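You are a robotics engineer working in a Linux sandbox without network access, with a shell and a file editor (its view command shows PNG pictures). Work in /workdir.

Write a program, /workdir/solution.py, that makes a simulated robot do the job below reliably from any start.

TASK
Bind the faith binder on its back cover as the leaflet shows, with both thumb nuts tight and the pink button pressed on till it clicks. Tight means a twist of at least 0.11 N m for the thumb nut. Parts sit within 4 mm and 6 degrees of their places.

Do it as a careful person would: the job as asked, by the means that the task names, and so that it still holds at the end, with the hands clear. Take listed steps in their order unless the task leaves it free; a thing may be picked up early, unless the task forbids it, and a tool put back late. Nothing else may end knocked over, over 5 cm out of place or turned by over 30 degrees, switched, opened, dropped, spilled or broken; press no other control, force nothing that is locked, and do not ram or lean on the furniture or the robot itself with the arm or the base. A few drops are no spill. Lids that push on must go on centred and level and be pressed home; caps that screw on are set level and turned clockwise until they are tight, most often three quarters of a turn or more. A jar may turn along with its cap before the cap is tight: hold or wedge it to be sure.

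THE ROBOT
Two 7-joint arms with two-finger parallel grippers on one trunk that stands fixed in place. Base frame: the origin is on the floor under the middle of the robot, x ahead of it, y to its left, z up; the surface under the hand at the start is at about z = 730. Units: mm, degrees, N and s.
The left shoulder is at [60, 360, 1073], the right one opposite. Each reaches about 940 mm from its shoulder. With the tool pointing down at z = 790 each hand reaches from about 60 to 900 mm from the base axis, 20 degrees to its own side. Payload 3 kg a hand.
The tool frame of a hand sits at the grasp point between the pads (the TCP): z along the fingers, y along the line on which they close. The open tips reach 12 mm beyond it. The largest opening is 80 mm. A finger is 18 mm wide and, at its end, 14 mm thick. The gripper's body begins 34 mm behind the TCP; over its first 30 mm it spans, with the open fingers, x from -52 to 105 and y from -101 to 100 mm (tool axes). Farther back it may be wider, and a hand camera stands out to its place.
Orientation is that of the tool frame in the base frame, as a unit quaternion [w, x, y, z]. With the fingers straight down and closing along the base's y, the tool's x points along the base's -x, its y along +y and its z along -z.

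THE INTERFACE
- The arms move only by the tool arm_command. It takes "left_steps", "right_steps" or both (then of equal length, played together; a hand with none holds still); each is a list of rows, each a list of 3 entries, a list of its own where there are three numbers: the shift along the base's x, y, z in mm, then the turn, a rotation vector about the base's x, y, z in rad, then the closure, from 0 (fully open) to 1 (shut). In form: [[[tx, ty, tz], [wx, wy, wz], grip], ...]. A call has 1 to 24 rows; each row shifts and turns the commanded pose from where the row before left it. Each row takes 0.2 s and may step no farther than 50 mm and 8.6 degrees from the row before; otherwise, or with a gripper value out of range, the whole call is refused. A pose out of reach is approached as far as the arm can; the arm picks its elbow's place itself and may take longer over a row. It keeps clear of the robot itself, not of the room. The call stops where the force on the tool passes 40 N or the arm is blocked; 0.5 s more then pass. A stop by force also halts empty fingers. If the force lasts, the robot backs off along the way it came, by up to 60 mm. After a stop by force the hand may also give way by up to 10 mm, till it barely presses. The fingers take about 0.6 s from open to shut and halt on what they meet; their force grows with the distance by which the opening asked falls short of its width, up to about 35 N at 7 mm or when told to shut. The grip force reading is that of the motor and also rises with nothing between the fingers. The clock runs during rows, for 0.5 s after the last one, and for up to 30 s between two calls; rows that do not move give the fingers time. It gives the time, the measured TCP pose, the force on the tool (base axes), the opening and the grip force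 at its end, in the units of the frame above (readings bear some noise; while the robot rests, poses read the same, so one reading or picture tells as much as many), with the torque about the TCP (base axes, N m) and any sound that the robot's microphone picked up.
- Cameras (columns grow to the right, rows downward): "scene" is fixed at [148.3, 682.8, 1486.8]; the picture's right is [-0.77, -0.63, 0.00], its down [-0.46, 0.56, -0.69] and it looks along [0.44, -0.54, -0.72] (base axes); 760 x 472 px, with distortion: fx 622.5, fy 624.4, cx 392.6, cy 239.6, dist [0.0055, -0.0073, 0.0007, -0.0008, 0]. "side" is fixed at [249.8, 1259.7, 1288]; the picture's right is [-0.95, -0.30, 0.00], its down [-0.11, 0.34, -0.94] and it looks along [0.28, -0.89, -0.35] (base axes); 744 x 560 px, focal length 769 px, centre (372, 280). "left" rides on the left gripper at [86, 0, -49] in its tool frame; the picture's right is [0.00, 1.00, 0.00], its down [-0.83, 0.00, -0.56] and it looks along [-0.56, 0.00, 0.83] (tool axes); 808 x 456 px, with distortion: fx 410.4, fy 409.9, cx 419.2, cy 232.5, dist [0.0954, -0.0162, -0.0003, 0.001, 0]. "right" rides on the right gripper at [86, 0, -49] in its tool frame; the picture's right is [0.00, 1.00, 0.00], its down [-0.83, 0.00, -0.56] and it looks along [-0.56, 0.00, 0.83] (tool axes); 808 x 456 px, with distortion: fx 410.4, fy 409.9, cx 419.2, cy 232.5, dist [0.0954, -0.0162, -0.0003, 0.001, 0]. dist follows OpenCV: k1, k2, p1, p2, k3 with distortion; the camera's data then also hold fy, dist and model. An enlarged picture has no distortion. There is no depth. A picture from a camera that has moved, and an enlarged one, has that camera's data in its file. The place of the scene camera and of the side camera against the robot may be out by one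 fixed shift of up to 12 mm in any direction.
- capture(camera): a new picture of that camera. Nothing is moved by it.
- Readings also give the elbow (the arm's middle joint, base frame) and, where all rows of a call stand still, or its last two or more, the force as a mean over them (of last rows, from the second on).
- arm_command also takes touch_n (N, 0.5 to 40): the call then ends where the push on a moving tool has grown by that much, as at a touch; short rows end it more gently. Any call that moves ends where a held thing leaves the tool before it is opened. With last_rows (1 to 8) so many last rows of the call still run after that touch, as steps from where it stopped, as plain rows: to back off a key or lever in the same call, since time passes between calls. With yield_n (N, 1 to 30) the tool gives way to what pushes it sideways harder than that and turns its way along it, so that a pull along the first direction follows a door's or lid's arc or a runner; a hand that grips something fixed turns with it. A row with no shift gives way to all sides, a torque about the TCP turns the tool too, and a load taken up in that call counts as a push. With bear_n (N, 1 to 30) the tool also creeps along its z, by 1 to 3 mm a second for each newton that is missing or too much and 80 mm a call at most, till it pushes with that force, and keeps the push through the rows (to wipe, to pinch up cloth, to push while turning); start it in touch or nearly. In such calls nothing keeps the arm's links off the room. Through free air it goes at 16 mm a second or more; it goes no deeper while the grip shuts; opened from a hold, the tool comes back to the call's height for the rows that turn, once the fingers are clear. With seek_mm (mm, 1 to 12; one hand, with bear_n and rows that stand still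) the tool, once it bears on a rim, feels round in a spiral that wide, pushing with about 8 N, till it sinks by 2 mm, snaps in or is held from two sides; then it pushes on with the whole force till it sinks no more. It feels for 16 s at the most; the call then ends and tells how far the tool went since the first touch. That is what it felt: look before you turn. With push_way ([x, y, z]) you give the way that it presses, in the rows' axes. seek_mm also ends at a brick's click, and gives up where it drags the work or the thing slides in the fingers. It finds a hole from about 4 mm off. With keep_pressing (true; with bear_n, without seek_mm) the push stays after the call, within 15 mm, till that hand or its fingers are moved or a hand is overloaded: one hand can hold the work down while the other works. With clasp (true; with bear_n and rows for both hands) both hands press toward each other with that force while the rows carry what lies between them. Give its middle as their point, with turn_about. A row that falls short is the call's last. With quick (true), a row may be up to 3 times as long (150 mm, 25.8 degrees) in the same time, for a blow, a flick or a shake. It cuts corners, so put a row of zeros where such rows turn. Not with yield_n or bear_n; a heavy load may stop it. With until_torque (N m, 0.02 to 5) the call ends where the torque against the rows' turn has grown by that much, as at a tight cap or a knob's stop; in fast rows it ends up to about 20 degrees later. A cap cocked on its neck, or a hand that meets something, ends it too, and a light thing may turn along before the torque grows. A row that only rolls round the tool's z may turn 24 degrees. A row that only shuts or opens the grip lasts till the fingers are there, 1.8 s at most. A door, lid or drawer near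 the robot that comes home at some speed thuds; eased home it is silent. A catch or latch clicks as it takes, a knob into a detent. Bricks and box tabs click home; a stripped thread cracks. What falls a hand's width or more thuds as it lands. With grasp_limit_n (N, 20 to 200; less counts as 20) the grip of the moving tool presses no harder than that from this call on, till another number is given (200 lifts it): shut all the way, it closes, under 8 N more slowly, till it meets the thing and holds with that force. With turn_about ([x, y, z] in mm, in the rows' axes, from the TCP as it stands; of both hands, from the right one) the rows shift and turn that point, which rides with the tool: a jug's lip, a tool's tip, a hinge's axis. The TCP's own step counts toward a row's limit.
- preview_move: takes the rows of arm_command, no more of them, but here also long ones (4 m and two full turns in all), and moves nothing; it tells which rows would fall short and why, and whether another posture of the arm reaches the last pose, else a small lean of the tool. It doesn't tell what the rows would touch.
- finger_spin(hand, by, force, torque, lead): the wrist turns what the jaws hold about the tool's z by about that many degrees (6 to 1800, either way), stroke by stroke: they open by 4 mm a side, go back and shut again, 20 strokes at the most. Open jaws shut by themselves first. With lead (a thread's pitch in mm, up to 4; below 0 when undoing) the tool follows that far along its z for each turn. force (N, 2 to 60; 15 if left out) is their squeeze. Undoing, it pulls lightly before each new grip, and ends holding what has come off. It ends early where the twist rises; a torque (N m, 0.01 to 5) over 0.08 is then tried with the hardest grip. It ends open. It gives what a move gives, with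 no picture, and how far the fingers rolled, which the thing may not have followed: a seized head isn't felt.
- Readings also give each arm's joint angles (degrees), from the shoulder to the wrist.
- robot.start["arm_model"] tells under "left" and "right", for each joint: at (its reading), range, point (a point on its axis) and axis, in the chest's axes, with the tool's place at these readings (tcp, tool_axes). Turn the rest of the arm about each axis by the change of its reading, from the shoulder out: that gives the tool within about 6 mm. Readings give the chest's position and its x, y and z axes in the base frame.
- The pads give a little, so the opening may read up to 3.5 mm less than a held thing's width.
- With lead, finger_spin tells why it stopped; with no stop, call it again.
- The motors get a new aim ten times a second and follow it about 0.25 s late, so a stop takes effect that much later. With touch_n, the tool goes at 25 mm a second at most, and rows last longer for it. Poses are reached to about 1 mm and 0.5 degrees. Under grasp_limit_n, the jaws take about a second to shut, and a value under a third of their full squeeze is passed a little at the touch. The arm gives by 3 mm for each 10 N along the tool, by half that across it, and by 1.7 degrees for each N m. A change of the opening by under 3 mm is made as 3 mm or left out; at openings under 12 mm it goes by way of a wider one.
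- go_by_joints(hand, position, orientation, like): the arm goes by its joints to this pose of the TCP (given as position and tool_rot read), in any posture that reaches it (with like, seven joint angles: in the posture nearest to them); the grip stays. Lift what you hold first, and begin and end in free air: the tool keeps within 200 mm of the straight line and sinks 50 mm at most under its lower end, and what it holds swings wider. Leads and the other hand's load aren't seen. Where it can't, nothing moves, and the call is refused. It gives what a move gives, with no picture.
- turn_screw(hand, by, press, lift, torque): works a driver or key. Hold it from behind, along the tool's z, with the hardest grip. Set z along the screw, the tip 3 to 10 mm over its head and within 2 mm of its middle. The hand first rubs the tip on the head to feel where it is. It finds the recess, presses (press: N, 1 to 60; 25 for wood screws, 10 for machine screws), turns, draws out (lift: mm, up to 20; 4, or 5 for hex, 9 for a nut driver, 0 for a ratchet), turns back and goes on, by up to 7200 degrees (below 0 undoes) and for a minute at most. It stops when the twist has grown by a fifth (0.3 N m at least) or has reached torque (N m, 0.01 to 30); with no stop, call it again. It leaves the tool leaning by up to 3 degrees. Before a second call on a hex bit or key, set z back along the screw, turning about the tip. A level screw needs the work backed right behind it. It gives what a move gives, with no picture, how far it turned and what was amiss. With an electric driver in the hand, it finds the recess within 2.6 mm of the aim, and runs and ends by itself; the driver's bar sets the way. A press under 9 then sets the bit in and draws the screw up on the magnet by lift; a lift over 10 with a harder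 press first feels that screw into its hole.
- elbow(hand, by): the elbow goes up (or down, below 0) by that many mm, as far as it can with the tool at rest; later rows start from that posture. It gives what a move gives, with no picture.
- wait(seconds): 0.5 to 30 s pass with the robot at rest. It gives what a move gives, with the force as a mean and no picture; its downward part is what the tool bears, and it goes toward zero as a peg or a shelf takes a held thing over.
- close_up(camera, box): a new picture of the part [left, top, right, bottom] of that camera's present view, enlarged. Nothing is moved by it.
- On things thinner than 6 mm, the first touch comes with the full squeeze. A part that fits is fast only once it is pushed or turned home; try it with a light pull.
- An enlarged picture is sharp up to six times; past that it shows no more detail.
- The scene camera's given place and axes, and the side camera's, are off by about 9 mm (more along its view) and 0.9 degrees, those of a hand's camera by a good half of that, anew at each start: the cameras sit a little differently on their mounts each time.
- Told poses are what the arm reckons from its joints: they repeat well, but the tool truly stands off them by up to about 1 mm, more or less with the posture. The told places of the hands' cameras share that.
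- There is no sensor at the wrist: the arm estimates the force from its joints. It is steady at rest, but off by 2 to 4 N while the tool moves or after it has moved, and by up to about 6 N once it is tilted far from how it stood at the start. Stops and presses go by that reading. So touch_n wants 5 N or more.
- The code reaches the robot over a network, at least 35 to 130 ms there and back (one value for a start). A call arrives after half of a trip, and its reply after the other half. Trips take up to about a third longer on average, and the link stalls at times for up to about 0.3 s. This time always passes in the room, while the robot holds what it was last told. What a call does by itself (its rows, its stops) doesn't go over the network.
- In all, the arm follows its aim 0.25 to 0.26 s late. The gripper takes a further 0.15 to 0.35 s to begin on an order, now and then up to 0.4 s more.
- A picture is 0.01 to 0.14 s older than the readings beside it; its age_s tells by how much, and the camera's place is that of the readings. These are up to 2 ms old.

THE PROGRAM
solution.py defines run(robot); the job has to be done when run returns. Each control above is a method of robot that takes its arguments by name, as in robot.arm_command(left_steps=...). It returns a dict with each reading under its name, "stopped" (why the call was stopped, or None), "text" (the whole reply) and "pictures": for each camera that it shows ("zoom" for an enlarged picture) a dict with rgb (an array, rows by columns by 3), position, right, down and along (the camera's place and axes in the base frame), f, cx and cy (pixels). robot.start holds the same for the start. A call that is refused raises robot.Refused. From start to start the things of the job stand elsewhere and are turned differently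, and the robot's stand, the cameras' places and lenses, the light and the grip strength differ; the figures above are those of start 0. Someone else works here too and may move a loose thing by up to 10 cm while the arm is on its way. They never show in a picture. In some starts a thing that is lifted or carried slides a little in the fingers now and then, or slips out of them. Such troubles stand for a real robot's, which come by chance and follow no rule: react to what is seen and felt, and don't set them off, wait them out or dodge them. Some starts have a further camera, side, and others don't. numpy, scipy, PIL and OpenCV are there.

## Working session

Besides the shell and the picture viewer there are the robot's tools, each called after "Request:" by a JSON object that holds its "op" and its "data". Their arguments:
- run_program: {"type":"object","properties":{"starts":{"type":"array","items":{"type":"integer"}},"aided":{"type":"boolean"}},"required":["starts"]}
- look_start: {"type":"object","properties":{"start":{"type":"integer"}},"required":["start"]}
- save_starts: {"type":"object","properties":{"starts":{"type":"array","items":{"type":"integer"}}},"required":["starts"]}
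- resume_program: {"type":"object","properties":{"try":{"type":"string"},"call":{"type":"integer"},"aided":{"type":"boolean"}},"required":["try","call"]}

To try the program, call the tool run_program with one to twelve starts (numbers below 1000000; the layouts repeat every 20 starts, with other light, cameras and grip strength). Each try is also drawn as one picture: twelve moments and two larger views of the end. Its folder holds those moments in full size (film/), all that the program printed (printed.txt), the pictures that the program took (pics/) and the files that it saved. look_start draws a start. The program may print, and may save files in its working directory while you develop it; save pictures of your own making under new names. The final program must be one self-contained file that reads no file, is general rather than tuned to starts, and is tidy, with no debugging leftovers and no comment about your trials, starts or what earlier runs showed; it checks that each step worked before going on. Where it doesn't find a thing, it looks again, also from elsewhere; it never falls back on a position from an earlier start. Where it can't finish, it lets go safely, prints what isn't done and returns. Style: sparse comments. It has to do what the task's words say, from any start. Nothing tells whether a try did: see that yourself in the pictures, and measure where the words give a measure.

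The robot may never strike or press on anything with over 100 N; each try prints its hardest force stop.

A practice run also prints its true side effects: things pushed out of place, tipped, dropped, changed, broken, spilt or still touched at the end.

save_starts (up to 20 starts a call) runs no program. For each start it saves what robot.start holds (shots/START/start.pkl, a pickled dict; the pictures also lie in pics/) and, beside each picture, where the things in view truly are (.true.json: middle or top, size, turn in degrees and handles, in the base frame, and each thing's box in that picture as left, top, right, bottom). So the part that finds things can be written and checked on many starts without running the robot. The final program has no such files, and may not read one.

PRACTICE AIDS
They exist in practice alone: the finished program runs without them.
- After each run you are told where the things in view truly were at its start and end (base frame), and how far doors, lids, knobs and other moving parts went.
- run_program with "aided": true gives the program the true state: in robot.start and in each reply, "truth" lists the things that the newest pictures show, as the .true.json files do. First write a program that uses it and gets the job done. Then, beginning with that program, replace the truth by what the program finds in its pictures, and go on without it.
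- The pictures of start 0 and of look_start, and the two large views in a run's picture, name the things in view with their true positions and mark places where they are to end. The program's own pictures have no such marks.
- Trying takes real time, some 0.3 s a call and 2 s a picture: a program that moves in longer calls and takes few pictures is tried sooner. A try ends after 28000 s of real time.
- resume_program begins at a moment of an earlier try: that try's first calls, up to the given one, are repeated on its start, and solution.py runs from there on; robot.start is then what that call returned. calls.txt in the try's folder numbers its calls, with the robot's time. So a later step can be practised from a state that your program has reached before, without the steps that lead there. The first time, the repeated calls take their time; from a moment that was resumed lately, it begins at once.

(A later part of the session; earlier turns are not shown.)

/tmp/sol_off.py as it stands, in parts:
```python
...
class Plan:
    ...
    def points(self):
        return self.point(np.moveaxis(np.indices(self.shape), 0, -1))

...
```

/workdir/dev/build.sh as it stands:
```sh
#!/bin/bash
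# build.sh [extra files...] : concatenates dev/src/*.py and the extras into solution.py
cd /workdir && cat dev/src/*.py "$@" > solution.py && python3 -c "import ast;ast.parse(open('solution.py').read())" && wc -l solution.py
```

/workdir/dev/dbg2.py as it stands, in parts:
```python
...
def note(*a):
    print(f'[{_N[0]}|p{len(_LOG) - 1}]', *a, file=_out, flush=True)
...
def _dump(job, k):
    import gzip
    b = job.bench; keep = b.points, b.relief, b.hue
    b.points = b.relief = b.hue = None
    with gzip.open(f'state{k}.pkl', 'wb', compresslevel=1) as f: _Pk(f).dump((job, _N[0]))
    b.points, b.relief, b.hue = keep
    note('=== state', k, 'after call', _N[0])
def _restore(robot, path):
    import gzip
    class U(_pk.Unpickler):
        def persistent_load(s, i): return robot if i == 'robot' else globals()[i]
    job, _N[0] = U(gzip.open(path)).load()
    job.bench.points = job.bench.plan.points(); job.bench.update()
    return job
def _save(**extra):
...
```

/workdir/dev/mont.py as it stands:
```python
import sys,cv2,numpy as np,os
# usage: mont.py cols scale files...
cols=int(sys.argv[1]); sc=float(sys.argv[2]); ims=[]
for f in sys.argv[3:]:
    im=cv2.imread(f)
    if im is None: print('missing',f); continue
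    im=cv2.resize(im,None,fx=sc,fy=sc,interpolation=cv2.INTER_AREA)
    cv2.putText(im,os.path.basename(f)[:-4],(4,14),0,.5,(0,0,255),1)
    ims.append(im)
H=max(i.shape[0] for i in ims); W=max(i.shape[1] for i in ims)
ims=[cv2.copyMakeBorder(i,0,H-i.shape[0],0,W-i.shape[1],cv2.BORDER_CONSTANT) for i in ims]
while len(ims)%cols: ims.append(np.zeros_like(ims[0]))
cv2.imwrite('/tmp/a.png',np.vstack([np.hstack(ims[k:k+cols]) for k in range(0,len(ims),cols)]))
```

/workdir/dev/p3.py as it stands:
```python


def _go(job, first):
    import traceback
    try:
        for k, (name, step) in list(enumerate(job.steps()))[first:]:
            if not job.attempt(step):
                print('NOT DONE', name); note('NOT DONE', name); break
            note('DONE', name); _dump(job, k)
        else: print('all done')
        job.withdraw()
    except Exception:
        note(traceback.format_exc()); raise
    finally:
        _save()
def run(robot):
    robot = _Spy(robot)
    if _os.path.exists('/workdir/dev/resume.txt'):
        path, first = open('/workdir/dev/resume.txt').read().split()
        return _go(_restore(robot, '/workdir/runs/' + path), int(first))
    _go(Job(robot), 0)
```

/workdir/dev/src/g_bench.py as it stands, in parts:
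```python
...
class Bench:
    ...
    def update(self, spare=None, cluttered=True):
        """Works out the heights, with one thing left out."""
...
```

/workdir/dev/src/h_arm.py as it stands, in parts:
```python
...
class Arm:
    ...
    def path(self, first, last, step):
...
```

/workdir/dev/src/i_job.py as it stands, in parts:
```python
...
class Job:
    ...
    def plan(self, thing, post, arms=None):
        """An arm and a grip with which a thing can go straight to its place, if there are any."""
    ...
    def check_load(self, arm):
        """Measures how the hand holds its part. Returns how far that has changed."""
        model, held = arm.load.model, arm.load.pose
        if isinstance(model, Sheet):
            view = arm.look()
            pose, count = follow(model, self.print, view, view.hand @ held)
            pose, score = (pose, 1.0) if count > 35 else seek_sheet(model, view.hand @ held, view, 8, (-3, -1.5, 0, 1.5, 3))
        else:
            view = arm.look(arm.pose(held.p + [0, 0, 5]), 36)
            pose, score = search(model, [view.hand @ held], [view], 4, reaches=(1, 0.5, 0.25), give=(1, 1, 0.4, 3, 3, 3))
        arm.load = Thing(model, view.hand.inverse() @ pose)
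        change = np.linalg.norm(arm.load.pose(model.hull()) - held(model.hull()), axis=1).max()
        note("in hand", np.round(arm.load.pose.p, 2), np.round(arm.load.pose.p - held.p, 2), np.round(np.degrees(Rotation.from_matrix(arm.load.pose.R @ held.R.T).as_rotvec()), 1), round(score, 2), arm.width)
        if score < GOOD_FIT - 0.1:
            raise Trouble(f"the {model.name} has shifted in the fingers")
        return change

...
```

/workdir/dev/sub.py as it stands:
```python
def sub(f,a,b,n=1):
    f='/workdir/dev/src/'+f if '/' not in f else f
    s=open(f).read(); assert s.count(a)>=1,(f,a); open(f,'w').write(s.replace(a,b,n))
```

View /workdir/runs/030_start244/film.png

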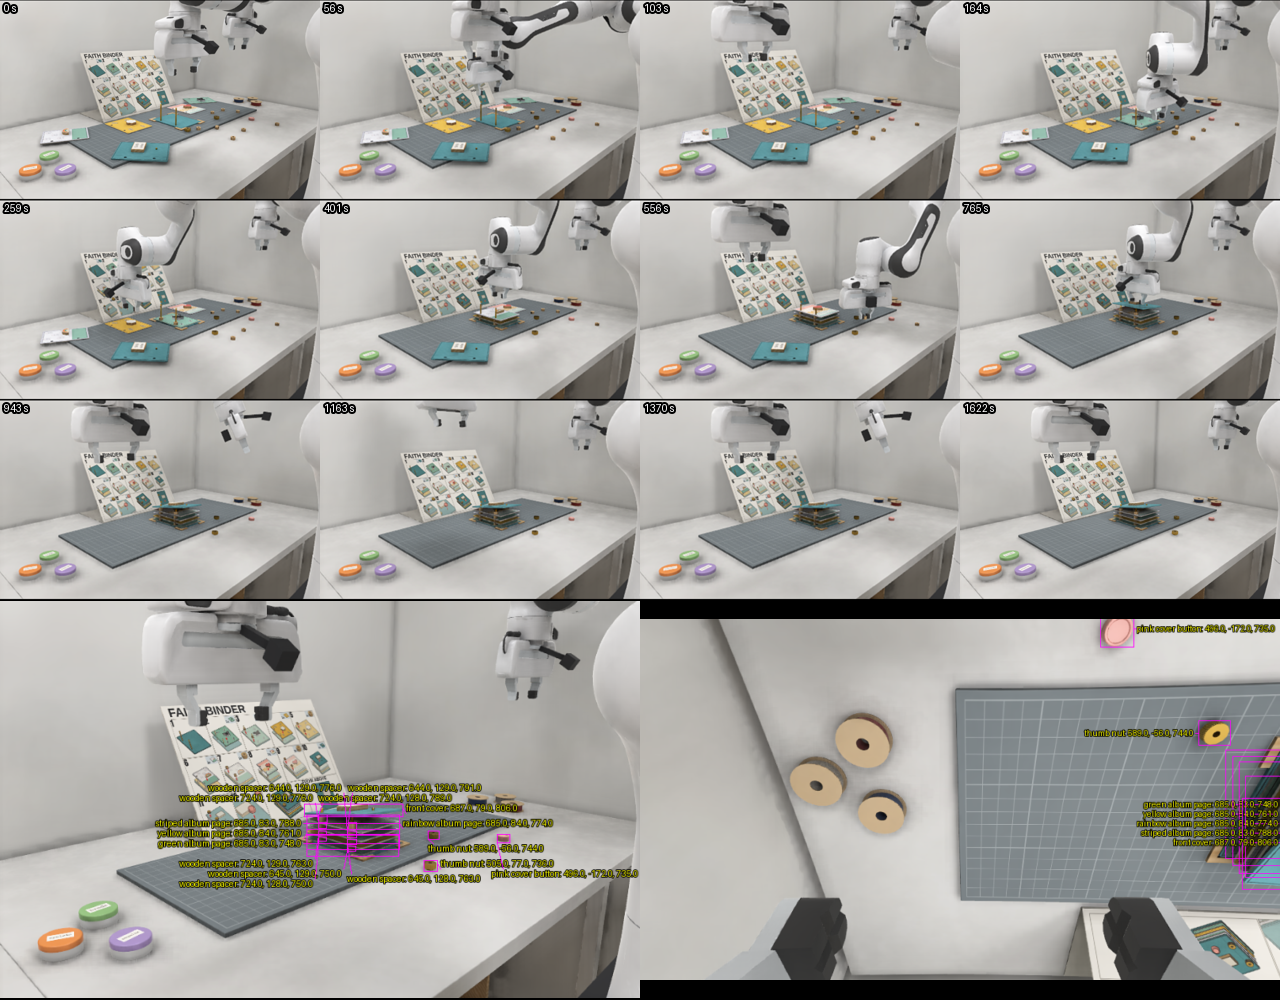

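View /workdir/runs/030_start267/film.png

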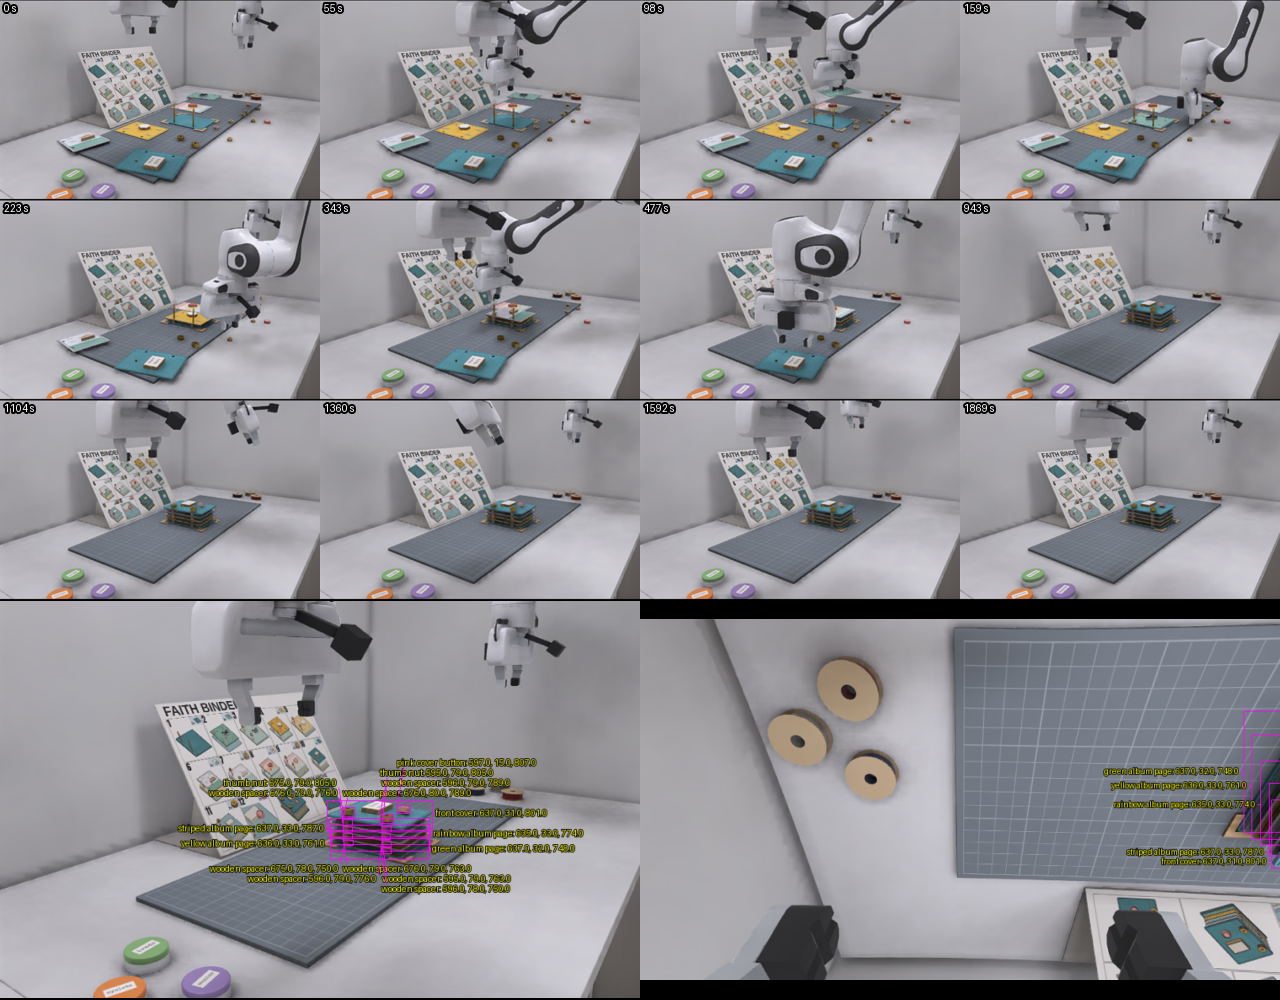

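```bash
cd /workdir/runs/030_start244/pics && python3 /workdir/dev/mont.py 4 0.47 $(for k in 038 039 041 042 046 047 050 051 441 444 448 455 460 463 468 471 477 489 506 513 518 520 522 525 528 535 537 539; do echo ${k}_zoom.png; done); cp /tmp/a.png /tmp/a244.png; cd ../../030_start267/pics && python3 /workdir/dev/mont.py 4 0.47 $(for k in 428 435 437 443 446 449 453 458 460 462 471 478; do echo ${k}_zoom.png; done); cp /tmp/a.png /tmp/a267.png; sed -n 415,440p ../calls.txt | tr '\n' ';'
```

```text
415 897.9 s arm_command;416 899.1 s arm_command;417 900.1 s arm_command;418 901.9 s arm_command;419 904.9 s arm_command;420 907.5 s arm_command;421 908.7 s arm_command;422 910.4 s arm_command;423 910.5 s close_up;424 911.7 s arm_command;425 912.8 s arm_command;426 914.2 s arm_command;427 915.6 s arm_command;428 918.8 s arm_command;429 921.0 s arm_command;430 921.1 s close_up;431 922.9 s arm_command;432 923.0 s close_up;433 924.3 s arm_command;434 926.3 s arm_command;435 928.3 s arm_command;436 928.4 s close_up;437 930.2 s arm_command;438 930.3 s close_up;439 933.6 s arm_command;440 936.8 s arm_command;
```

View /tmp/a244.png

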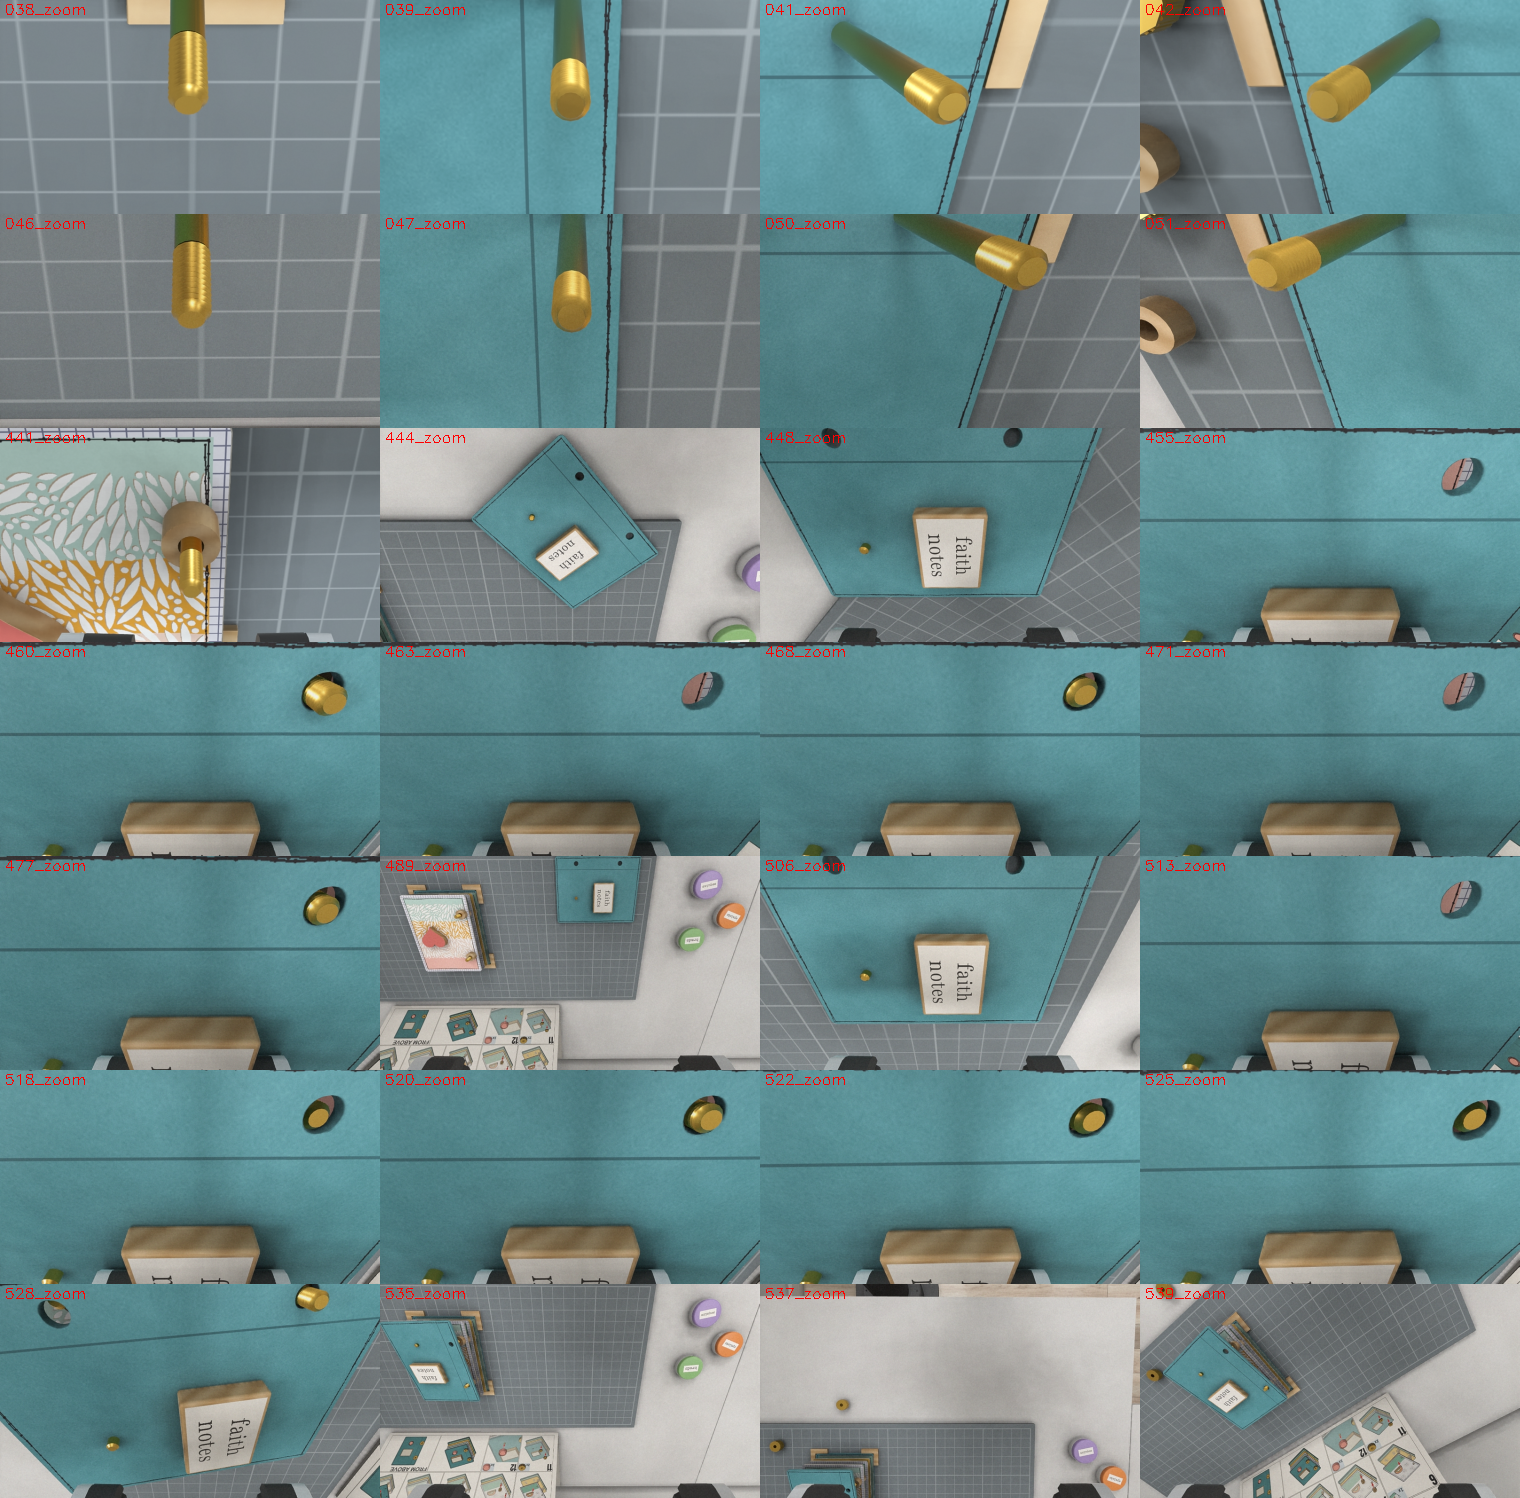

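View /tmp/a267.png

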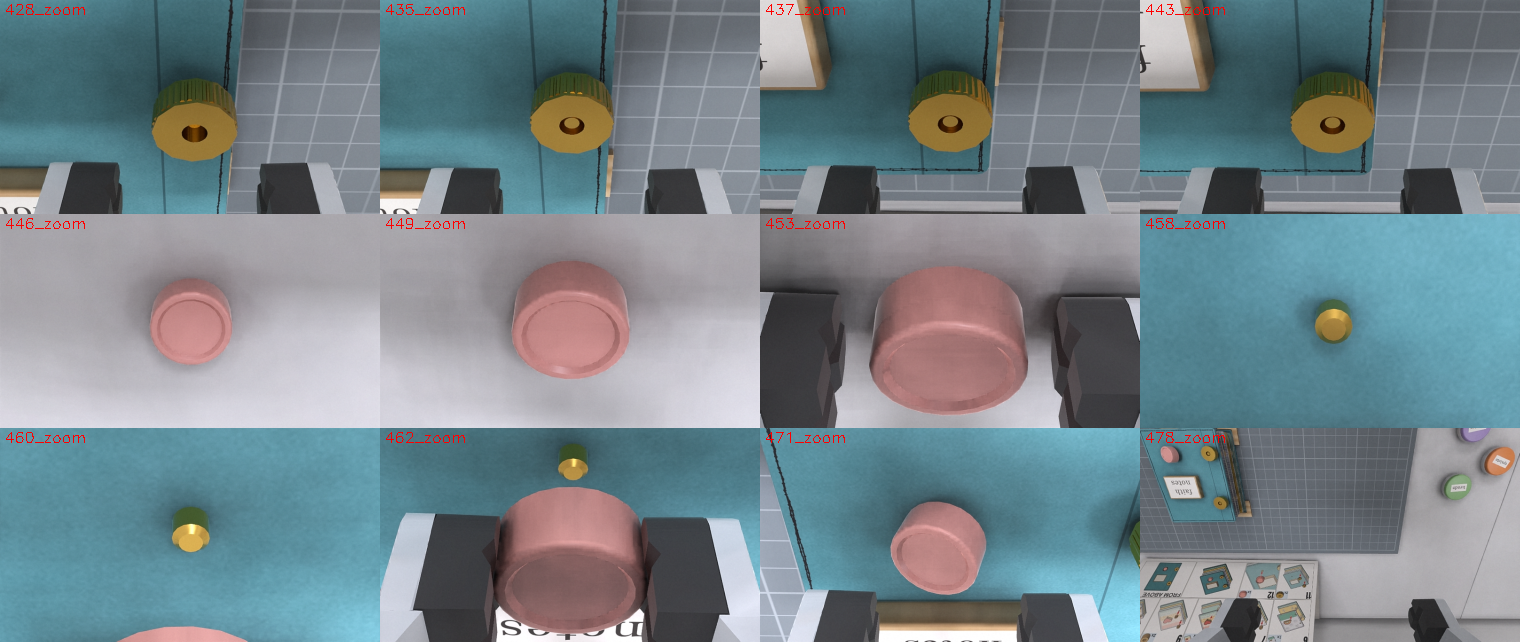

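```bash
cd /workdir && cp -r dev/src dev/bak/src6_final1 && bash dev/build.sh dev/dbg2.py dev/p3.py && cat dev/st.py dev/show.py dev/off.py
```

```text
1752 solution.py
# offline: load a state pickle
import sys; sys.path.insert(0,'/workdir/dev')
from off import *
import gzip, pickle as _pk
S.note=lambda *a: print(*a)
np.set_printoptions(suppress=True, precision=2, linewidth=200)
class Dummy:
    class Refused(Exception): pass
def state(run,k):
    class U(_pk.Unpickler):
        def persistent_load(s,i): return Dummy() if i=='robot' else getattr(S,i)
        def find_class(s,m,n):
            if hasattr(S,n) and m not in ('numpy','builtins','functools') and not m.startswith('numpy'): return getattr(S,n)
            return super().find_class(m,n)
    job,n=U(gzip.open(f'/workdir/runs/{run}/state{k}.pkl')).load()
    job.bench.points=job.bench.plan.points(); job.bench.update()
    return job
def hue_image(h):
    g=h[...,2]-(h[...,0]+h[...,1])/3
    return np.clip(np.exp(np.stack([g+h[...,0],g,g+h[...,1]],-1))-12,0,255)
# show.py run cols scale idx... : pictures with the logged fits -> /tmp/a.png
import sys; sys.path.insert(0,'/workdir/dev')
from off import *
run=glob.glob(f'/workdir/runs/{sys.argv[1]}*')[0].split('/')[-1]
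D=load(run); cols=int(sys.argv[2]); sc=float(sys.argv[3]); ims=[]
for a in sys.argv[4:]:
    i=int(a); v=mkview(D['log'][i]); im=np.clip(v.rgb,0,255).astype(np.uint8).copy(); txt=f'p{i}'
    for f in D['fits']:
        if i in f['views']: overlay(v,getattr(S,f['model']),Pose(*f['pose']),im,r=1/min(sc,1)); txt+=f" {f['model']} {f['score']:.2f}"
    im=cv2.resize(im,None,fx=sc,fy=sc,interpolation=cv2.INTER_AREA)
    cv2.putText(im,txt,(4,14),0,.5,(0,0,0),3); cv2.putText(im,txt,(4,14),0,.5,(255,255,0),1); ims.append(im)
wr('/tmp/a.png',grid(ims,cols))
# offline helpers
import glob,pickle,sys,types,numpy as np,cv2
src=''.join(open(f).read() for f in sorted(glob.glob('/workdir/dev/src/*.py')))
open('/tmp/sol_off.py','w').write(src); sys.path.insert(0,'/tmp')
from sol_off import *
import sol_off as S
I=Pose(np.zeros(3),np.eye(3))
def mkview(e,fix=None,gain=None):
    rgb=cv2.imdecode(np.frombuffer(e['png'],np.uint8),1)
    if fix is None: fix=Pose(*e['fix']) if 'fix' in e else I
    if gain is None: gain=e.get('gain',np.ones(3))
    v=View(dict(rgb=rgb,position=e['p'],right=e['R'][:,0],down=e['R'][:,1],along=e['R'][:,2],f=e['f'],cx=e['c'][0],cy=e['c'][1]),fix,gain)
    v.hand=Pose(*e['hand']); v.opening=e['opening']; v.e=e
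    return v
def load(run): return pickle.load(open(f'/workdir/runs/{run}/log.pkl','rb'))
def wr(path,im): cv2.imwrite(path,np.clip(im,0,255).astype(np.uint8)[...,::-1])
def grid(ims,cols):
    H=max(i.shape[0] for i in ims); W=max(i.shape[1] for i in ims)
    ims=[cv2.copyMakeBorder(np.clip(i,0,255).astype(np.uint8),0,H-i.shape[0],0,W-i.shape[1],cv2.BORDER_CONSTANT) for i in ims]
    while len(ims)%cols: ims.append(np.zeros_like(ims[0]))
    return np.vstack([np.hstack(ims[k:k+cols]) for k in range(0,len(ims),cols)])
import os
RUNS=['006_start12']+['007_start%d'%k for k in (1,6,9,13,18,19)]
def calibrated(run):
    D=load(run); f=f'/workdir/runs/{run}/fix.pkl'
    if os.path.exists(f): fx=pickle.load(open(f,'rb'))
    else:
        fx={}
        for arm,s in (('left',1),('right',-1)):
            E=[e for e in D['log'] if e['arm']==arm][:6]
            x=calibrate([mkview(e) for e in E],vec(660,s*170,0)); fx[arm]=(x.p,x.R)
        pickle.dump(fx,open(f,'wb'))
    gn={e['arm']:white_balance(mkview(e)) for e in D['log'] if e['tag']=='near'}
    for e in D['log']: e['fix']=fx[e['arm']]; e['gain']=gn[e['arm']]
    return D
def overlay(v,model,pose,im=None,col=(255,0,0),r=1):
    im=np.clip(v.rgb,0,255).astype(np.uint8).copy() if im is None else im
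    pts,_=model.outline(pose.inverse()(v.camera.p)); pts=pose(pts)
    hid=behind_fingers(v,pts,.3)
    for q,h in zip(v.project(pts),hid):
        if np.all(np.abs(q)<3000): cv2.circle(im,(int(round(q[0]*8)),int(round(q[1]*8))),int(r*8),(0,0,255) if h else col,-1,cv2.LINE_AA,3)
    return im
MODELS={'green':'GREEN','yellow':'YELLOW','rainbow':'RAINBOW','striped':'STRIPED','front':'FRONT','wooden':'SPACER','thumb':'NUT','pink':'BUTTON'}
def model_of(t): return getattr(S,MODELS[t['name'].split()[0]])
```

Request:
{"op": "run_program", "data": {"starts": [244,267], "aided": false}}

```text
start 244: the program crashed; ended at 73 s after 41 calls; force stops 0; side effects: none; picture: runs/031_start244/film.png
truly, at the start (base frame, mm): green album page middle [834.0, -259.0, 744.0], turned 150.0 degrees; wooden spacer middle [451.0, -28.0, 735.0], turned 108.0 degrees; wooden spacer middle [531.0, 25.0, 737.0], turned -79.0 degrees; yellow album page middle [777.0, 250.0, 744.0], turned -90.0 degrees; wooden spacer middle [579.0, -206.0, 743.0], turned 82.0 degrees; wooden spacer middle [648.0, -111.0, 743.0], turned -153.0 degrees; rainbow album page middle [841.0, 465.0, 744.0], turned -26.0 degrees; wooden spacer middle [435.0, 72.0, 735.0], turned 175.0 degrees; wooden spacer middle [393.0, -181.0, 735.0], turned -174.0 degrees; striped album page middle [777.0, -86.0, 744.0], turned -90.0 degrees; wooden spacer middle [640.0, -181.0, 743.0], turned -54.0 degrees; wooden spacer middle [562.0, 97.0, 743.0], turned -162.0 degrees; front cover middle [560.0, 365.0, 745.0], turned -49.0 degrees; thumb nut middle [589.0, -56.0, 744.0], turned -160.0 degrees; thumb nut middle [578.0, 139.0, 744.0], turned 8.0 degrees; pink cover button middle [496.0,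 -172.0, 735.0], turned 56.0 degrees
truly, at the end (base frame, mm): green album page middle [834.0, -259.0, 744.0], turned 150.0 degrees; wooden spacer middle [451.0, -28.0, 735.0], turned 108.0 degrees; wooden spacer middle [531.0, 25.0, 737.0], turned -79.0 degrees; yellow album page middle [777.0, 250.0, 744.0], turned -90.0 degrees; wooden spacer middle [579.0, -206.0, 743.0], turned 82.0 degrees; wooden spacer middle [648.0, -111.0, 743.0], turned -153.0 degrees; rainbow album page middle [841.0, 465.0, 744.0], turned -26.0 degrees; wooden spacer middle [435.0, 72.0, 735.0], turned 175.0 degrees; wooden spacer middle [393.0, -181.0, 735.0], turned -174.0 degrees; striped album page middle [777.0, -86.0, 744.0], turned -90.0 degrees; wooden spacer middle [640.0, -181.0, 743.0], turned -54.0 degrees; wooden spacer middle [562.0, 97.0, 743.0], turned -162.0 degrees; front cover middle [560.0, 365.0, 745.0], turned -49.0 degrees; thumb nut middle [589.0, -56.0, 744.0], turned -160.0 degrees; thumb nut middle [578.0, 139.0, 744.0], turned 8.0 degrees; pink cover button middle [496.0, -172.0, 735.0], turned 56.0 degrees
Traceback (most recent call last):
  File "solution.py", line 1752, in run
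    _go(Job(robot), 0)
    ~~~^^^^^^^^^^^^^^^
  File "solution.py", line 1740, in _go
    note('DONE', name); _dump(job, k)
                        ~~~~~^^^^^^^^
  File "solution.py", line 1720, in _dump
    with gzip.open(f'state{k}.pkl', 'wb', compresslevel=1) as f: _Pk(f).dump((job, _N[0]))
                                                                 ~~~~~~~~~~~^^^^^^^^^^^^^^
_pickle.PicklingError: Can't pickle <class '<run_path>.Trouble'>: import of module '<run_path>' failed

start 267: the program crashed; ended at 71 s after 41 calls; force stops 0; side effects: none; picture: runs/031_start267/film.png
truly, at the start (base frame, mm): green album page middle [778.0, -352.0, 744.0], turned 96.0 degrees; wooden spacer middle [452.0, 98.0, 735.0], turned -60.0 degrees; wooden spacer middle [529.0, -291.0, 743.0], turned -164.0 degrees; yellow album page middle [727.0, 200.0, 744.0], turned -90.0 degrees; wooden spacer middle [449.0, -116.0, 735.0], turned 175.0 degrees; wooden spacer middle [522.0, 49.0, 743.0], turned 128.0 degrees; rainbow album page middle [823.0, 370.0, 744.0], turned -105.0 degrees; wooden spacer middle [498.0, -190.0, 743.0], turned 116.0 degrees; wooden spacer middle [482.0, -288.0, 735.0], turned -114.0 degrees; striped album page middle [727.0, -136.0, 744.0], turned -90.0 degrees; wooden spacer middle [498.0, -147.0, 743.0], turned -101.0 degrees; wooden spacer middle [506.0, -41.0, 743.0], turned 107.0 degrees; front cover middle [552.0, 363.0, 745.0], turned 104.0 degrees; thumb nut middle [573.0, 194.0, 744.0], turned -15.0 degrees; thumb nut middle [510.0, 214.0, 744.0], turned -166.0 degrees; pink cover button middle [403.0, -138.0, 735.0], turned 85.0 degrees
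truly, at the end (base frame, mm): green album page middle [778.0, -352.0, 744.0], turned 96.0 degrees; wooden spacer middle [452.0, 98.0, 735.0], turned -60.0 degrees; wooden spacer middle [529.0, -291.0, 743.0], turned -164.0 degrees; yellow album page middle [727.0, 200.0, 744.0], turned -90.0 degrees; wooden spacer middle [449.0, -116.0, 735.0], turned 175.0 degrees; wooden spacer middle [522.0, 49.0, 743.0], turned 128.0 degrees; rainbow album page middle [823.0, 370.0, 744.0], turned -105.0 degrees; wooden spacer middle [498.0, -190.0, 743.0], turned 116.0 degrees; wooden spacer middle [482.0, -288.0, 735.0], turned -114.0 degrees; striped album page middle [727.0, -136.0, 744.0], turned -90.0 degrees; wooden spacer middle [498.0, -147.0, 743.0], turned -101.0 degrees; wooden spacer middle [506.0, -41.0, 743.0], turned 107.0 degrees; front cover middle [552.0, 363.0, 745.0], turned 104.0 degrees; thumb nut middle [573.0, 194.0, 744.0], turned -15.0 degrees; thumb nut middle [510.0, 214.0, 744.0], turned -166.0 degrees; pink cover button middle [403.0, -138.0, 735.0], turned 85.0 degrees
Traceback (most recent call last):
  File "solution.py", line 1752, in run
    _go(Job(robot), 0)
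    ~~~^^^^^^^^^^^^^^^
  File "solution.py", line 1740, in _go
    note('DONE', name); _dump(job, k)
                        ~~~~~^^^^^^^^
  File "solution.py", line 1720, in _dump
    with gzip.open(f'state{k}.pkl', 'wb', compresslevel=1) as f: _Pk(f).dump((job, _N[0]))
                                                                 ~~~~~~~~~~~^^^^^^^^^^^^^^
_pickle.PicklingError: Can't pickle <class '<run_path>.Trouble'>: import of module '<run_path>' failed
```

```bash
cd /workdir && python3 - <<'E'
import sys; sys.path.insert(0,'dev')
from sub import sub
sub('/workdir/dev/dbg2.py','''    b.points = b.relief = b.hue = None
''','''    b.points = b.relief = b.hue = None; faults, job.faults = job.faults, None
''')
sub('/workdir/dev/dbg2.py','''    b.points, b.relief, b.hue = keep
''','''    b.points, b.relief, b.hue = keep; job.faults = faults
''')
sub('/workdir/dev/dbg2.py','''    job.bench.points = job.bench.plan.points(); job.bench.update()
''','''    job.bench.points = job.bench.plan.points(); job.bench.update(); job.faults = Trouble, robot.Refused
''')
sub('i_job.py','''            pose, score = (pose, 1.0) if count''','''            note("marks", len(self.print[0]), count)
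            pose, score = (pose, 1.0) if count''')
E
bash dev/build.sh dev/dbg2.py dev/p3.py
```

```text
1753 solution.py
```

Request:
{"op": "run_program", "data": {"starts": [244,267], "aided": false}}

```text
start 244: the program ran to its end; ended at 1141 s after 536 calls; force stops 0; side effects: none; picture: runs/032_start244/film.png
truly, at the start (base frame, mm): green album page middle [834.0, -259.0, 744.0], turned 150.0 degrees; wooden spacer middle [451.0, -28.0, 735.0], turned 108.0 degrees; wooden spacer middle [531.0, 25.0, 737.0], turned -79.0 degrees; yellow album page middle [777.0, 250.0, 744.0], turned -90.0 degrees; wooden spacer middle [579.0, -206.0, 743.0], turned 82.0 degrees; wooden spacer middle [648.0, -111.0, 743.0], turned -153.0 degrees; rainbow album page middle [841.0, 465.0, 744.0], turned -26.0 degrees; wooden spacer middle [435.0, 72.0, 735.0], turned 175.0 degrees; wooden spacer middle [393.0, -181.0, 735.0], turned -174.0 degrees; striped album page middle [777.0, -86.0, 744.0], turned -90.0 degrees; wooden spacer middle [640.0, -181.0, 743.0], turned -54.0 degrees; wooden spacer middle [562.0, 97.0, 743.0], turned -162.0 degrees; front cover middle [560.0, 365.0, 745.0], turned -49.0 degrees; thumb nut middle [589.0, -56.0, 744.0], turned -160.0 degrees; thumb nut middle [578.0, 139.0, 744.0], turned 8.0 degrees; pink cover button middle [496.0, -172.0, 735.0], turned 56.0 degrees
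truly, at the end (base frame, mm): green album page middle [686.0, 83.0, 748.0], turned -90.0 degrees; wooden spacer middle [726.0, 129.0, 763.0], turned 156.0 degrees; wooden spacer middle [645.0, 129.0, 750.0], turned 120.0 degrees; yellow album page middle [686.0, 83.0, 761.0], turned -90.0 degrees; wooden spacer middle [726.0, 129.0, 789.0], turned 118.0 degrees; wooden spacer middle [726.0, 129.0, 776.0], turned -180.0 degrees; rainbow album page middle [686.0, 83.0, 774.0], turned -90.0 degrees; wooden spacer middle [646.0, 128.0, 763.0], turned -140.0 degrees; wooden spacer middle [646.0, 129.0, 789.0], turned 157.0 degrees; striped album page middle [687.0, 84.0, 787.0], turned -90.0 degrees; wooden spacer middle [645.0, 129.0, 776.0], turned -59.0 degrees; wooden spacer middle [725.0, 129.0, 750.0], turned 174.0 degrees; front cover middle [687.0, 81.0, 801.0], turned -89.0 degrees; thumb nut middle [726.0, 129.0, 805.0], turned -85.0 degrees; thumb nut middle [646.0, 129.0, 805.0], turned -67.0 degrees; pink cover button middle [648.0, 68.0, 803.0], turned 41.0 degrees
setback: the spacer is no longer there
all done

start 267: the program ran to its end; ended at 1912 s after 1092 calls; force stops 0; side effects: none; picture: runs/032_start267/film.png
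truly, at the start (base frame, mm): green album page middle [778.0, -352.0, 744.0], turned 96.0 degrees; wooden spacer middle [452.0, 98.0, 735.0], turned -60.0 degrees; wooden spacer middle [529.0, -291.0, 743.0], turned -164.0 degrees; yellow album page middle [727.0, 200.0, 744.0], turned -90.0 degrees; wooden spacer middle [449.0, -116.0, 735.0], turned 175.0 degrees; wooden spacer middle [522.0, 49.0, 743.0], turned 128.0 degrees; rainbow album page middle [823.0, 370.0, 744.0], turned -105.0 degrees; wooden spacer middle [498.0, -190.0, 743.0], turned 116.0 degrees; wooden spacer middle [482.0, -288.0, 735.0], turned -114.0 degrees; striped album page middle [727.0, -136.0, 744.0], turned -90.0 degrees; wooden spacer middle [498.0, -147.0, 743.0], turned -101.0 degrees; wooden spacer middle [506.0, -41.0, 743.0], turned 107.0 degrees; front cover middle [552.0, 363.0, 745.0], turned 104.0 degrees; thumb nut middle [573.0, 194.0, 744.0], turned -15.0 degrees; thumb nut middle [510.0, 214.0, 744.0], turned -166.0 degrees; pink cover button middle [403.0, -138.0, 735.0], turned 85.0 degrees
truly, at the end (base frame, mm): green album page middle [635.0, 33.0, 748.0], turned -90.0 degrees; wooden spacer middle [675.0, 78.0, 763.0], turned -30.0 degrees; wooden spacer middle [675.0, 79.0, 789.0], turned -180.0 degrees; yellow album page middle [636.0, 33.0, 761.0], turned -90.0 degrees; wooden spacer middle [595.0, 79.0, 763.0], turned -139.0 degrees; wooden spacer middle [675.0, 79.0, 750.0], turned 99.0 degrees; rainbow album page middle [635.0, 33.0, 774.0], turned -90.0 degrees; wooden spacer middle [595.0, 79.0, 776.0], turned 102.0 degrees; wooden spacer middle [596.0, 79.0, 789.0], turned -122.0 degrees; striped album page middle [636.0, 33.0, 787.0], turned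 -90.0 degrees; wooden spacer middle [675.0, 79.0, 776.0], turned -119.0 degrees; wooden spacer middle [595.0, 78.0, 750.0], turned 37.0 degrees; front cover middle [634.0, 31.0, 801.0], turned -91.0 degrees; thumb nut middle [675.0, 79.0, 805.0], turned 45.0 degrees; thumb nut middle [595.0, 79.0, 805.0], turned -136.0 degrees; pink cover button middle [591.0, 24.0, 807.0], turned 59.0 degrees
setback: the button is not on its stud
setback: the button was not found
setback: the button was not found
setback: the button was not found
setback: the button was not found
setback: the button was not found
setback: the button was not found
setback: the button was not found
NOT DONE the button
```

```bash
cd /workdir; echo ---267; grep -n -A14 "state 16" runs/032_start267/notes.txt | cut -c1-190; echo ---244; grep -A22 "state 12 " runs/032_start244/notes.txt | cut -c1-190; echo; echo --- all buttons; for r in runs/02[3456]_* runs/032_*; do echo "$r $(grep -h ' stud \|\] button \|pressed\|seated button' $r/notes.txt | head -4 | sed 's/^\[[^]]*\] //' | tr '\n' '|' | cut -c1-200)"; done
```

```text
---267
186:[397|p108] === state 16 after call 397
187-[400|p109] inspect button [ 403.2 -137.9  735.4] 1 0.88
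188-[403|p110] hover right button [-0.2 -0.2  0.6] 0.82 [-165.   -0.    0.]
189-[407|p111] at grip [-0.16 -0.18 -0.1 ] 0.77 [ 0.28 -0.75  8.58] 0.0
190-[408|p111] caught 22.8 -1.2
191-[413|p113] stud [-2.1  1.2  1.1] 0.89
192-[415|p114] in hand [ 0.37 -0.41  8.61] [0.09 0.34 0.03] [ 0.  -0.5  0. ] 0.8 22.8
193-[419|p114] button 0.0 [-1.  -1.   3.6]
194-[420|p114]    < arm_command {'heard': 'snap'}
195-[421|p114] pressed True [ 0.2 -0.3  3.4] [593.8  19.3 809.6]
196-[422|p114]    < arm_command {'heard': 'pop'}
197-[424|p115] seated button [-0.3  3.6  3.9] 1.1 0.32
198-[424|p115] SETBACK the button is not on its stud
199-[442|p120] inspect button [591.3  23.8 806.5] 21 0.96
200-[444|p121] seated button [-0.9  4.   4.2] 1.4 0.32
---244
[418|p108] === state 12 after call 418
[421|p109] inspect front cover [560.5 365.4 741.6] 0 0.92
[424|p110] hover left front cover [-0.  -0.2  0. ] 0.88 [131.  -0.   0.]
[428|p110] caught 37.3 2.3
[431|p111] marks 1743 17
[431|p111] in hand [ 13.15 -12.68  14.12] [ 0.62 -0.48  0.56] [-2.9 -1.2  0.8] 0.77 37.3
[436|p112] marks 1743 2
[436|p112] in hand [ 13.33 -13.13  14.08] [ 0.17 -0.45 -0.04] [1.6 2.1 0. ] 0.65 37.3
[436|p112] thread 0.0 sunk 6.1 [ 0.3 -0.5  0. ]
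[437|p112] down 0.0 [0.  0.  2.9] [698.6  67.7 811.8]
[440|p113] seated front cover [ 1.1 -0.2 -0.8] 0.9 0.61
[440|p113] DONE the front cover
[440|p113] === state 13 after call 440
[442|p114] inspect thumb nut [589.2 -56.  743.8] 0 0.79
[445|p115] hover left thumb nut [ 0.2 -0.4 -0.1] 0.79 [105.  -0.   0.]
[449|p116] at grip [ 0.12 -0.03  0.07] 0.86 [-0.69 -0.16  8.26] 0.0
[450|p116] caught 21.1 -1.8
[453|p117] in hand [-0.33  0.26  8.17] [ 0.36  0.42 -0.09] [-0.1 -0.1  0. ] 0.8 21.1
[458|p118] in hand [-0.38  0.28  8.15] [-0.05  0.02 -0.01] [-0.5 -0.   0. ] 0.8 20.8
[458|p118] thread 3.3 sunk 5.8 [1.2 0.  1.2]
[459|p118]    < finger_spin {'fingers rolled': '1130.0', 'strokes': '7'}
[462|p119] seated thumb nut [0.  0.1 3.7] 0.3 0.81
[466|p119]    < finger_spin {'stopped': 'the twist at the wrist rose to the torque asked for', 'fingers rolled': '1044.0', 'strokes': '8'}

--- all buttons
runs/023_start40 stud [ 0.1  0.9 -0.4] 0.87|button 0.0 [-0.4  0.2  3.3]|pressed True [-7.1 -7.1 27.8] [647.2  20.  810.6]|seated button [ 1.1 -0.1  0.6] 1.8 0.82|
runs/023_start46 stud [1.7 0.9 0.2] 0.89|button 0.0 [-1.9 -0.3  3.7]|pressed True [-8.3  2.5 27.9] [698.7  66.8 808.4]|seated button [1.9 1.7 0.3] 1.5 0.81|
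runs/023_start52 stud [-0.7  1.1  0.4] 0.82|button 0.0 [ 1.2 -1.4  2.2]|pressed True [-5.9 -7.7 27. ] [595.4 -30.1 809. ]|seated button [0.8 0.1 0.9] 1.9 0.83|
runs/024_start41 stud [0.4 0.3 0.2] 0.72|button 0.0 [ 0.1 -2.5  2.7]|pressed True [ 0.1 -3.2  5.2] [594.4  19.1 809.7]|seated button [0.2 0.9 0.8] 2.1 0.84|
runs/024_start42 stud [-0.3  0.6 -0. ] 0.85|button 0.0 [-0.2  0.7  4.2]|pressed True [0.3 1.9 4.5] [595.9  68.2 809. ]|seated button [1.3 0.7 0.4] 1.6 0.83|
runs/024_start43 stud [ 1.   0.2 -0.2] 0.87|button 0.0 [-1.4 -1.1  3.4]|pressed True [-1.6 -2.3  4.3] [596.6  68.9 811. ]|seated button [0.2 0.1 0.9] 1.7 0.84|
runs/024_start44 stud [ 2.1  0.9 -0.3] 0.76|button 0.0 [-3.1  0.3  5.2]|pressed True [-3.2  0.9  4.6] [648.7  68.9 810.3]|seated button [0.8 0.3 0.6] 2.2 0.78|
runs/024_start45 
runs/024_start47 stud [ 0.5  1.3 -0.4] 0.82|button 3.6 [0.8 0.9 2. ]|pressed True [-0.7  0.8  4. ] [594.5  19.2 809.4]|seated button [-0.2 -2.7  0.5] 1.9 0.81|
runs/024_start48 
runs/024_start49 stud [0.2 0.7 0.2] 0.89|button 6.4 [-1.  -0.6  1.8]|pressed True [-0.4 -1.5  3.4] [592.4  18.9 813.3]|seated button [-1.6 -0.2  0.5] 2.0 0.73|
runs/025_start50 stud [0.8 1.3 0.5] 0.89|button 4.8 [ 0.1 -2.5  1. ]|pressed True [-0.1 -2.5  3.8] [597.7  67.9 811.6]|seated button [ 1.4 -1.6  1.1] 1.7 0.77|
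runs/025_start51 stud [-0.7 -0.   0. ] 0.93|button 0.0 [-2.6  0.3  4.1]|pressed True [-1.3  1.   4.5] [645.6 -31.5 810. ]|seated button [0.3 0.8 0.9] 1.7 0.8|
runs/025_start53 stud [ 0.1  0.5 -0.3] 0.85|button 5.5 [-1.8 -0.1  2.3]|pressed True [-1.6  0.4  4. ] [593.9 -33.1 810.6]|seated button [-0.5 -1.9  0.6] 1.9 0.85|
runs/025_start54 stud [-0.1 -0.4 -0.4] 0.85|button 3.8 [-0.4 -1.5  1.3]|pressed True [1.1 0.  4.3] [643.2 -29.9 808.9]|seated button [ 0.7 -0.2  0.7] 1.6 0.81|
runs/025_start55 stud [ 0.   0.2 -0. ] 0.7|button 0.0 [-2.8 -0.1  3.7]|pressed True [-2.  -0.5  4.4] [594.7  68.5 810.2]|seated button [-0.5  0.9  0.9] 1.7 0.78|
runs/025_start56 stud [0.6 0.2 0.7] 0.66|button 0.0 [-1.9 -0.4  5.2]|pressed True [-0.1  0.4  3.8] [594.8  19.  810.7]|seated button [0.1 0.9 0.4] 1.8 0.79|
runs/026_start57 stud [0.5 0.3 0.9] 0.9|button 0.0 [-0.6 -1.5  3.5]|pressed True [-2.2 -1.8  4.8] [595.2  68.8 810.1]|seated button [0.4 1.1 0.9] 1.9 0.78|
runs/026_start58 stud [0.7 0.4 1.5] 0.83|button 0.0 [0.4 3.5 3.9]|pressed True [0.6 2.8 4.3] [641.  -30.9 810.6]|seated button [0.  1.7 1.4] 1.8 0.81|
runs/026_start59 stud [ 0.8 -0.  -0.6] 0.91|button 3.1 [0.3 0.3 3.1]|pressed True [1.6 0.7 3.9] [648.5 -30.8 810.2]|seated button [ 0.9 -0.3  0.8] 1.8 0.77|
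runs/026_start65 stud [0.3 1.6 0.3] 0.89|button 4.0 [ 0.3 -3.3 -1.4]|pressed True [-1.1 -2.3  3.7] [596.4  68.4 811.5]|seated button [ 1.  -1.2  1. ] 1.9 0.81|
runs/026_start66 stud [-0.1  0.8 -0.3] 0.72|button 4.5 [-0.1 -1.5  0.1]|pressed True [ 0.4 -2.   3.5] [696.5  68.3 810. ]|seated button [0.4 0.7 0.9] 1.6 0.76|
runs/026_start68 stud [ 1.4  1.2 -1.2] 0.84|button 3.2 [-1.6  0.4  1.2]|pressed True [-1.3  0.2  4.2] [597.  -81.6 810.2]|seated button [ 0.5 -0.7  0.1] 1.3 0.8|
runs/032_start244 stud [ 1.2  0.4 -0.1] 0.91|button 0.0 [-0.9 -1.8  4.9]|pressed True [-1.1 -2.   3.9] [648.6  68.7 810.7]|seated button [ 1.1 -0.3  0.8] 1.6 0.77|
runs/032_start267 stud [-2.1  1.2  1.1] 0.89|button 0.0 [-1.  -1.   3.6]|pressed True [ 0.2 -0.3  3.4] [593.8  19.3 809.6]|seated button [-0.3  3.6  3.9] 1.1 0.32|
```

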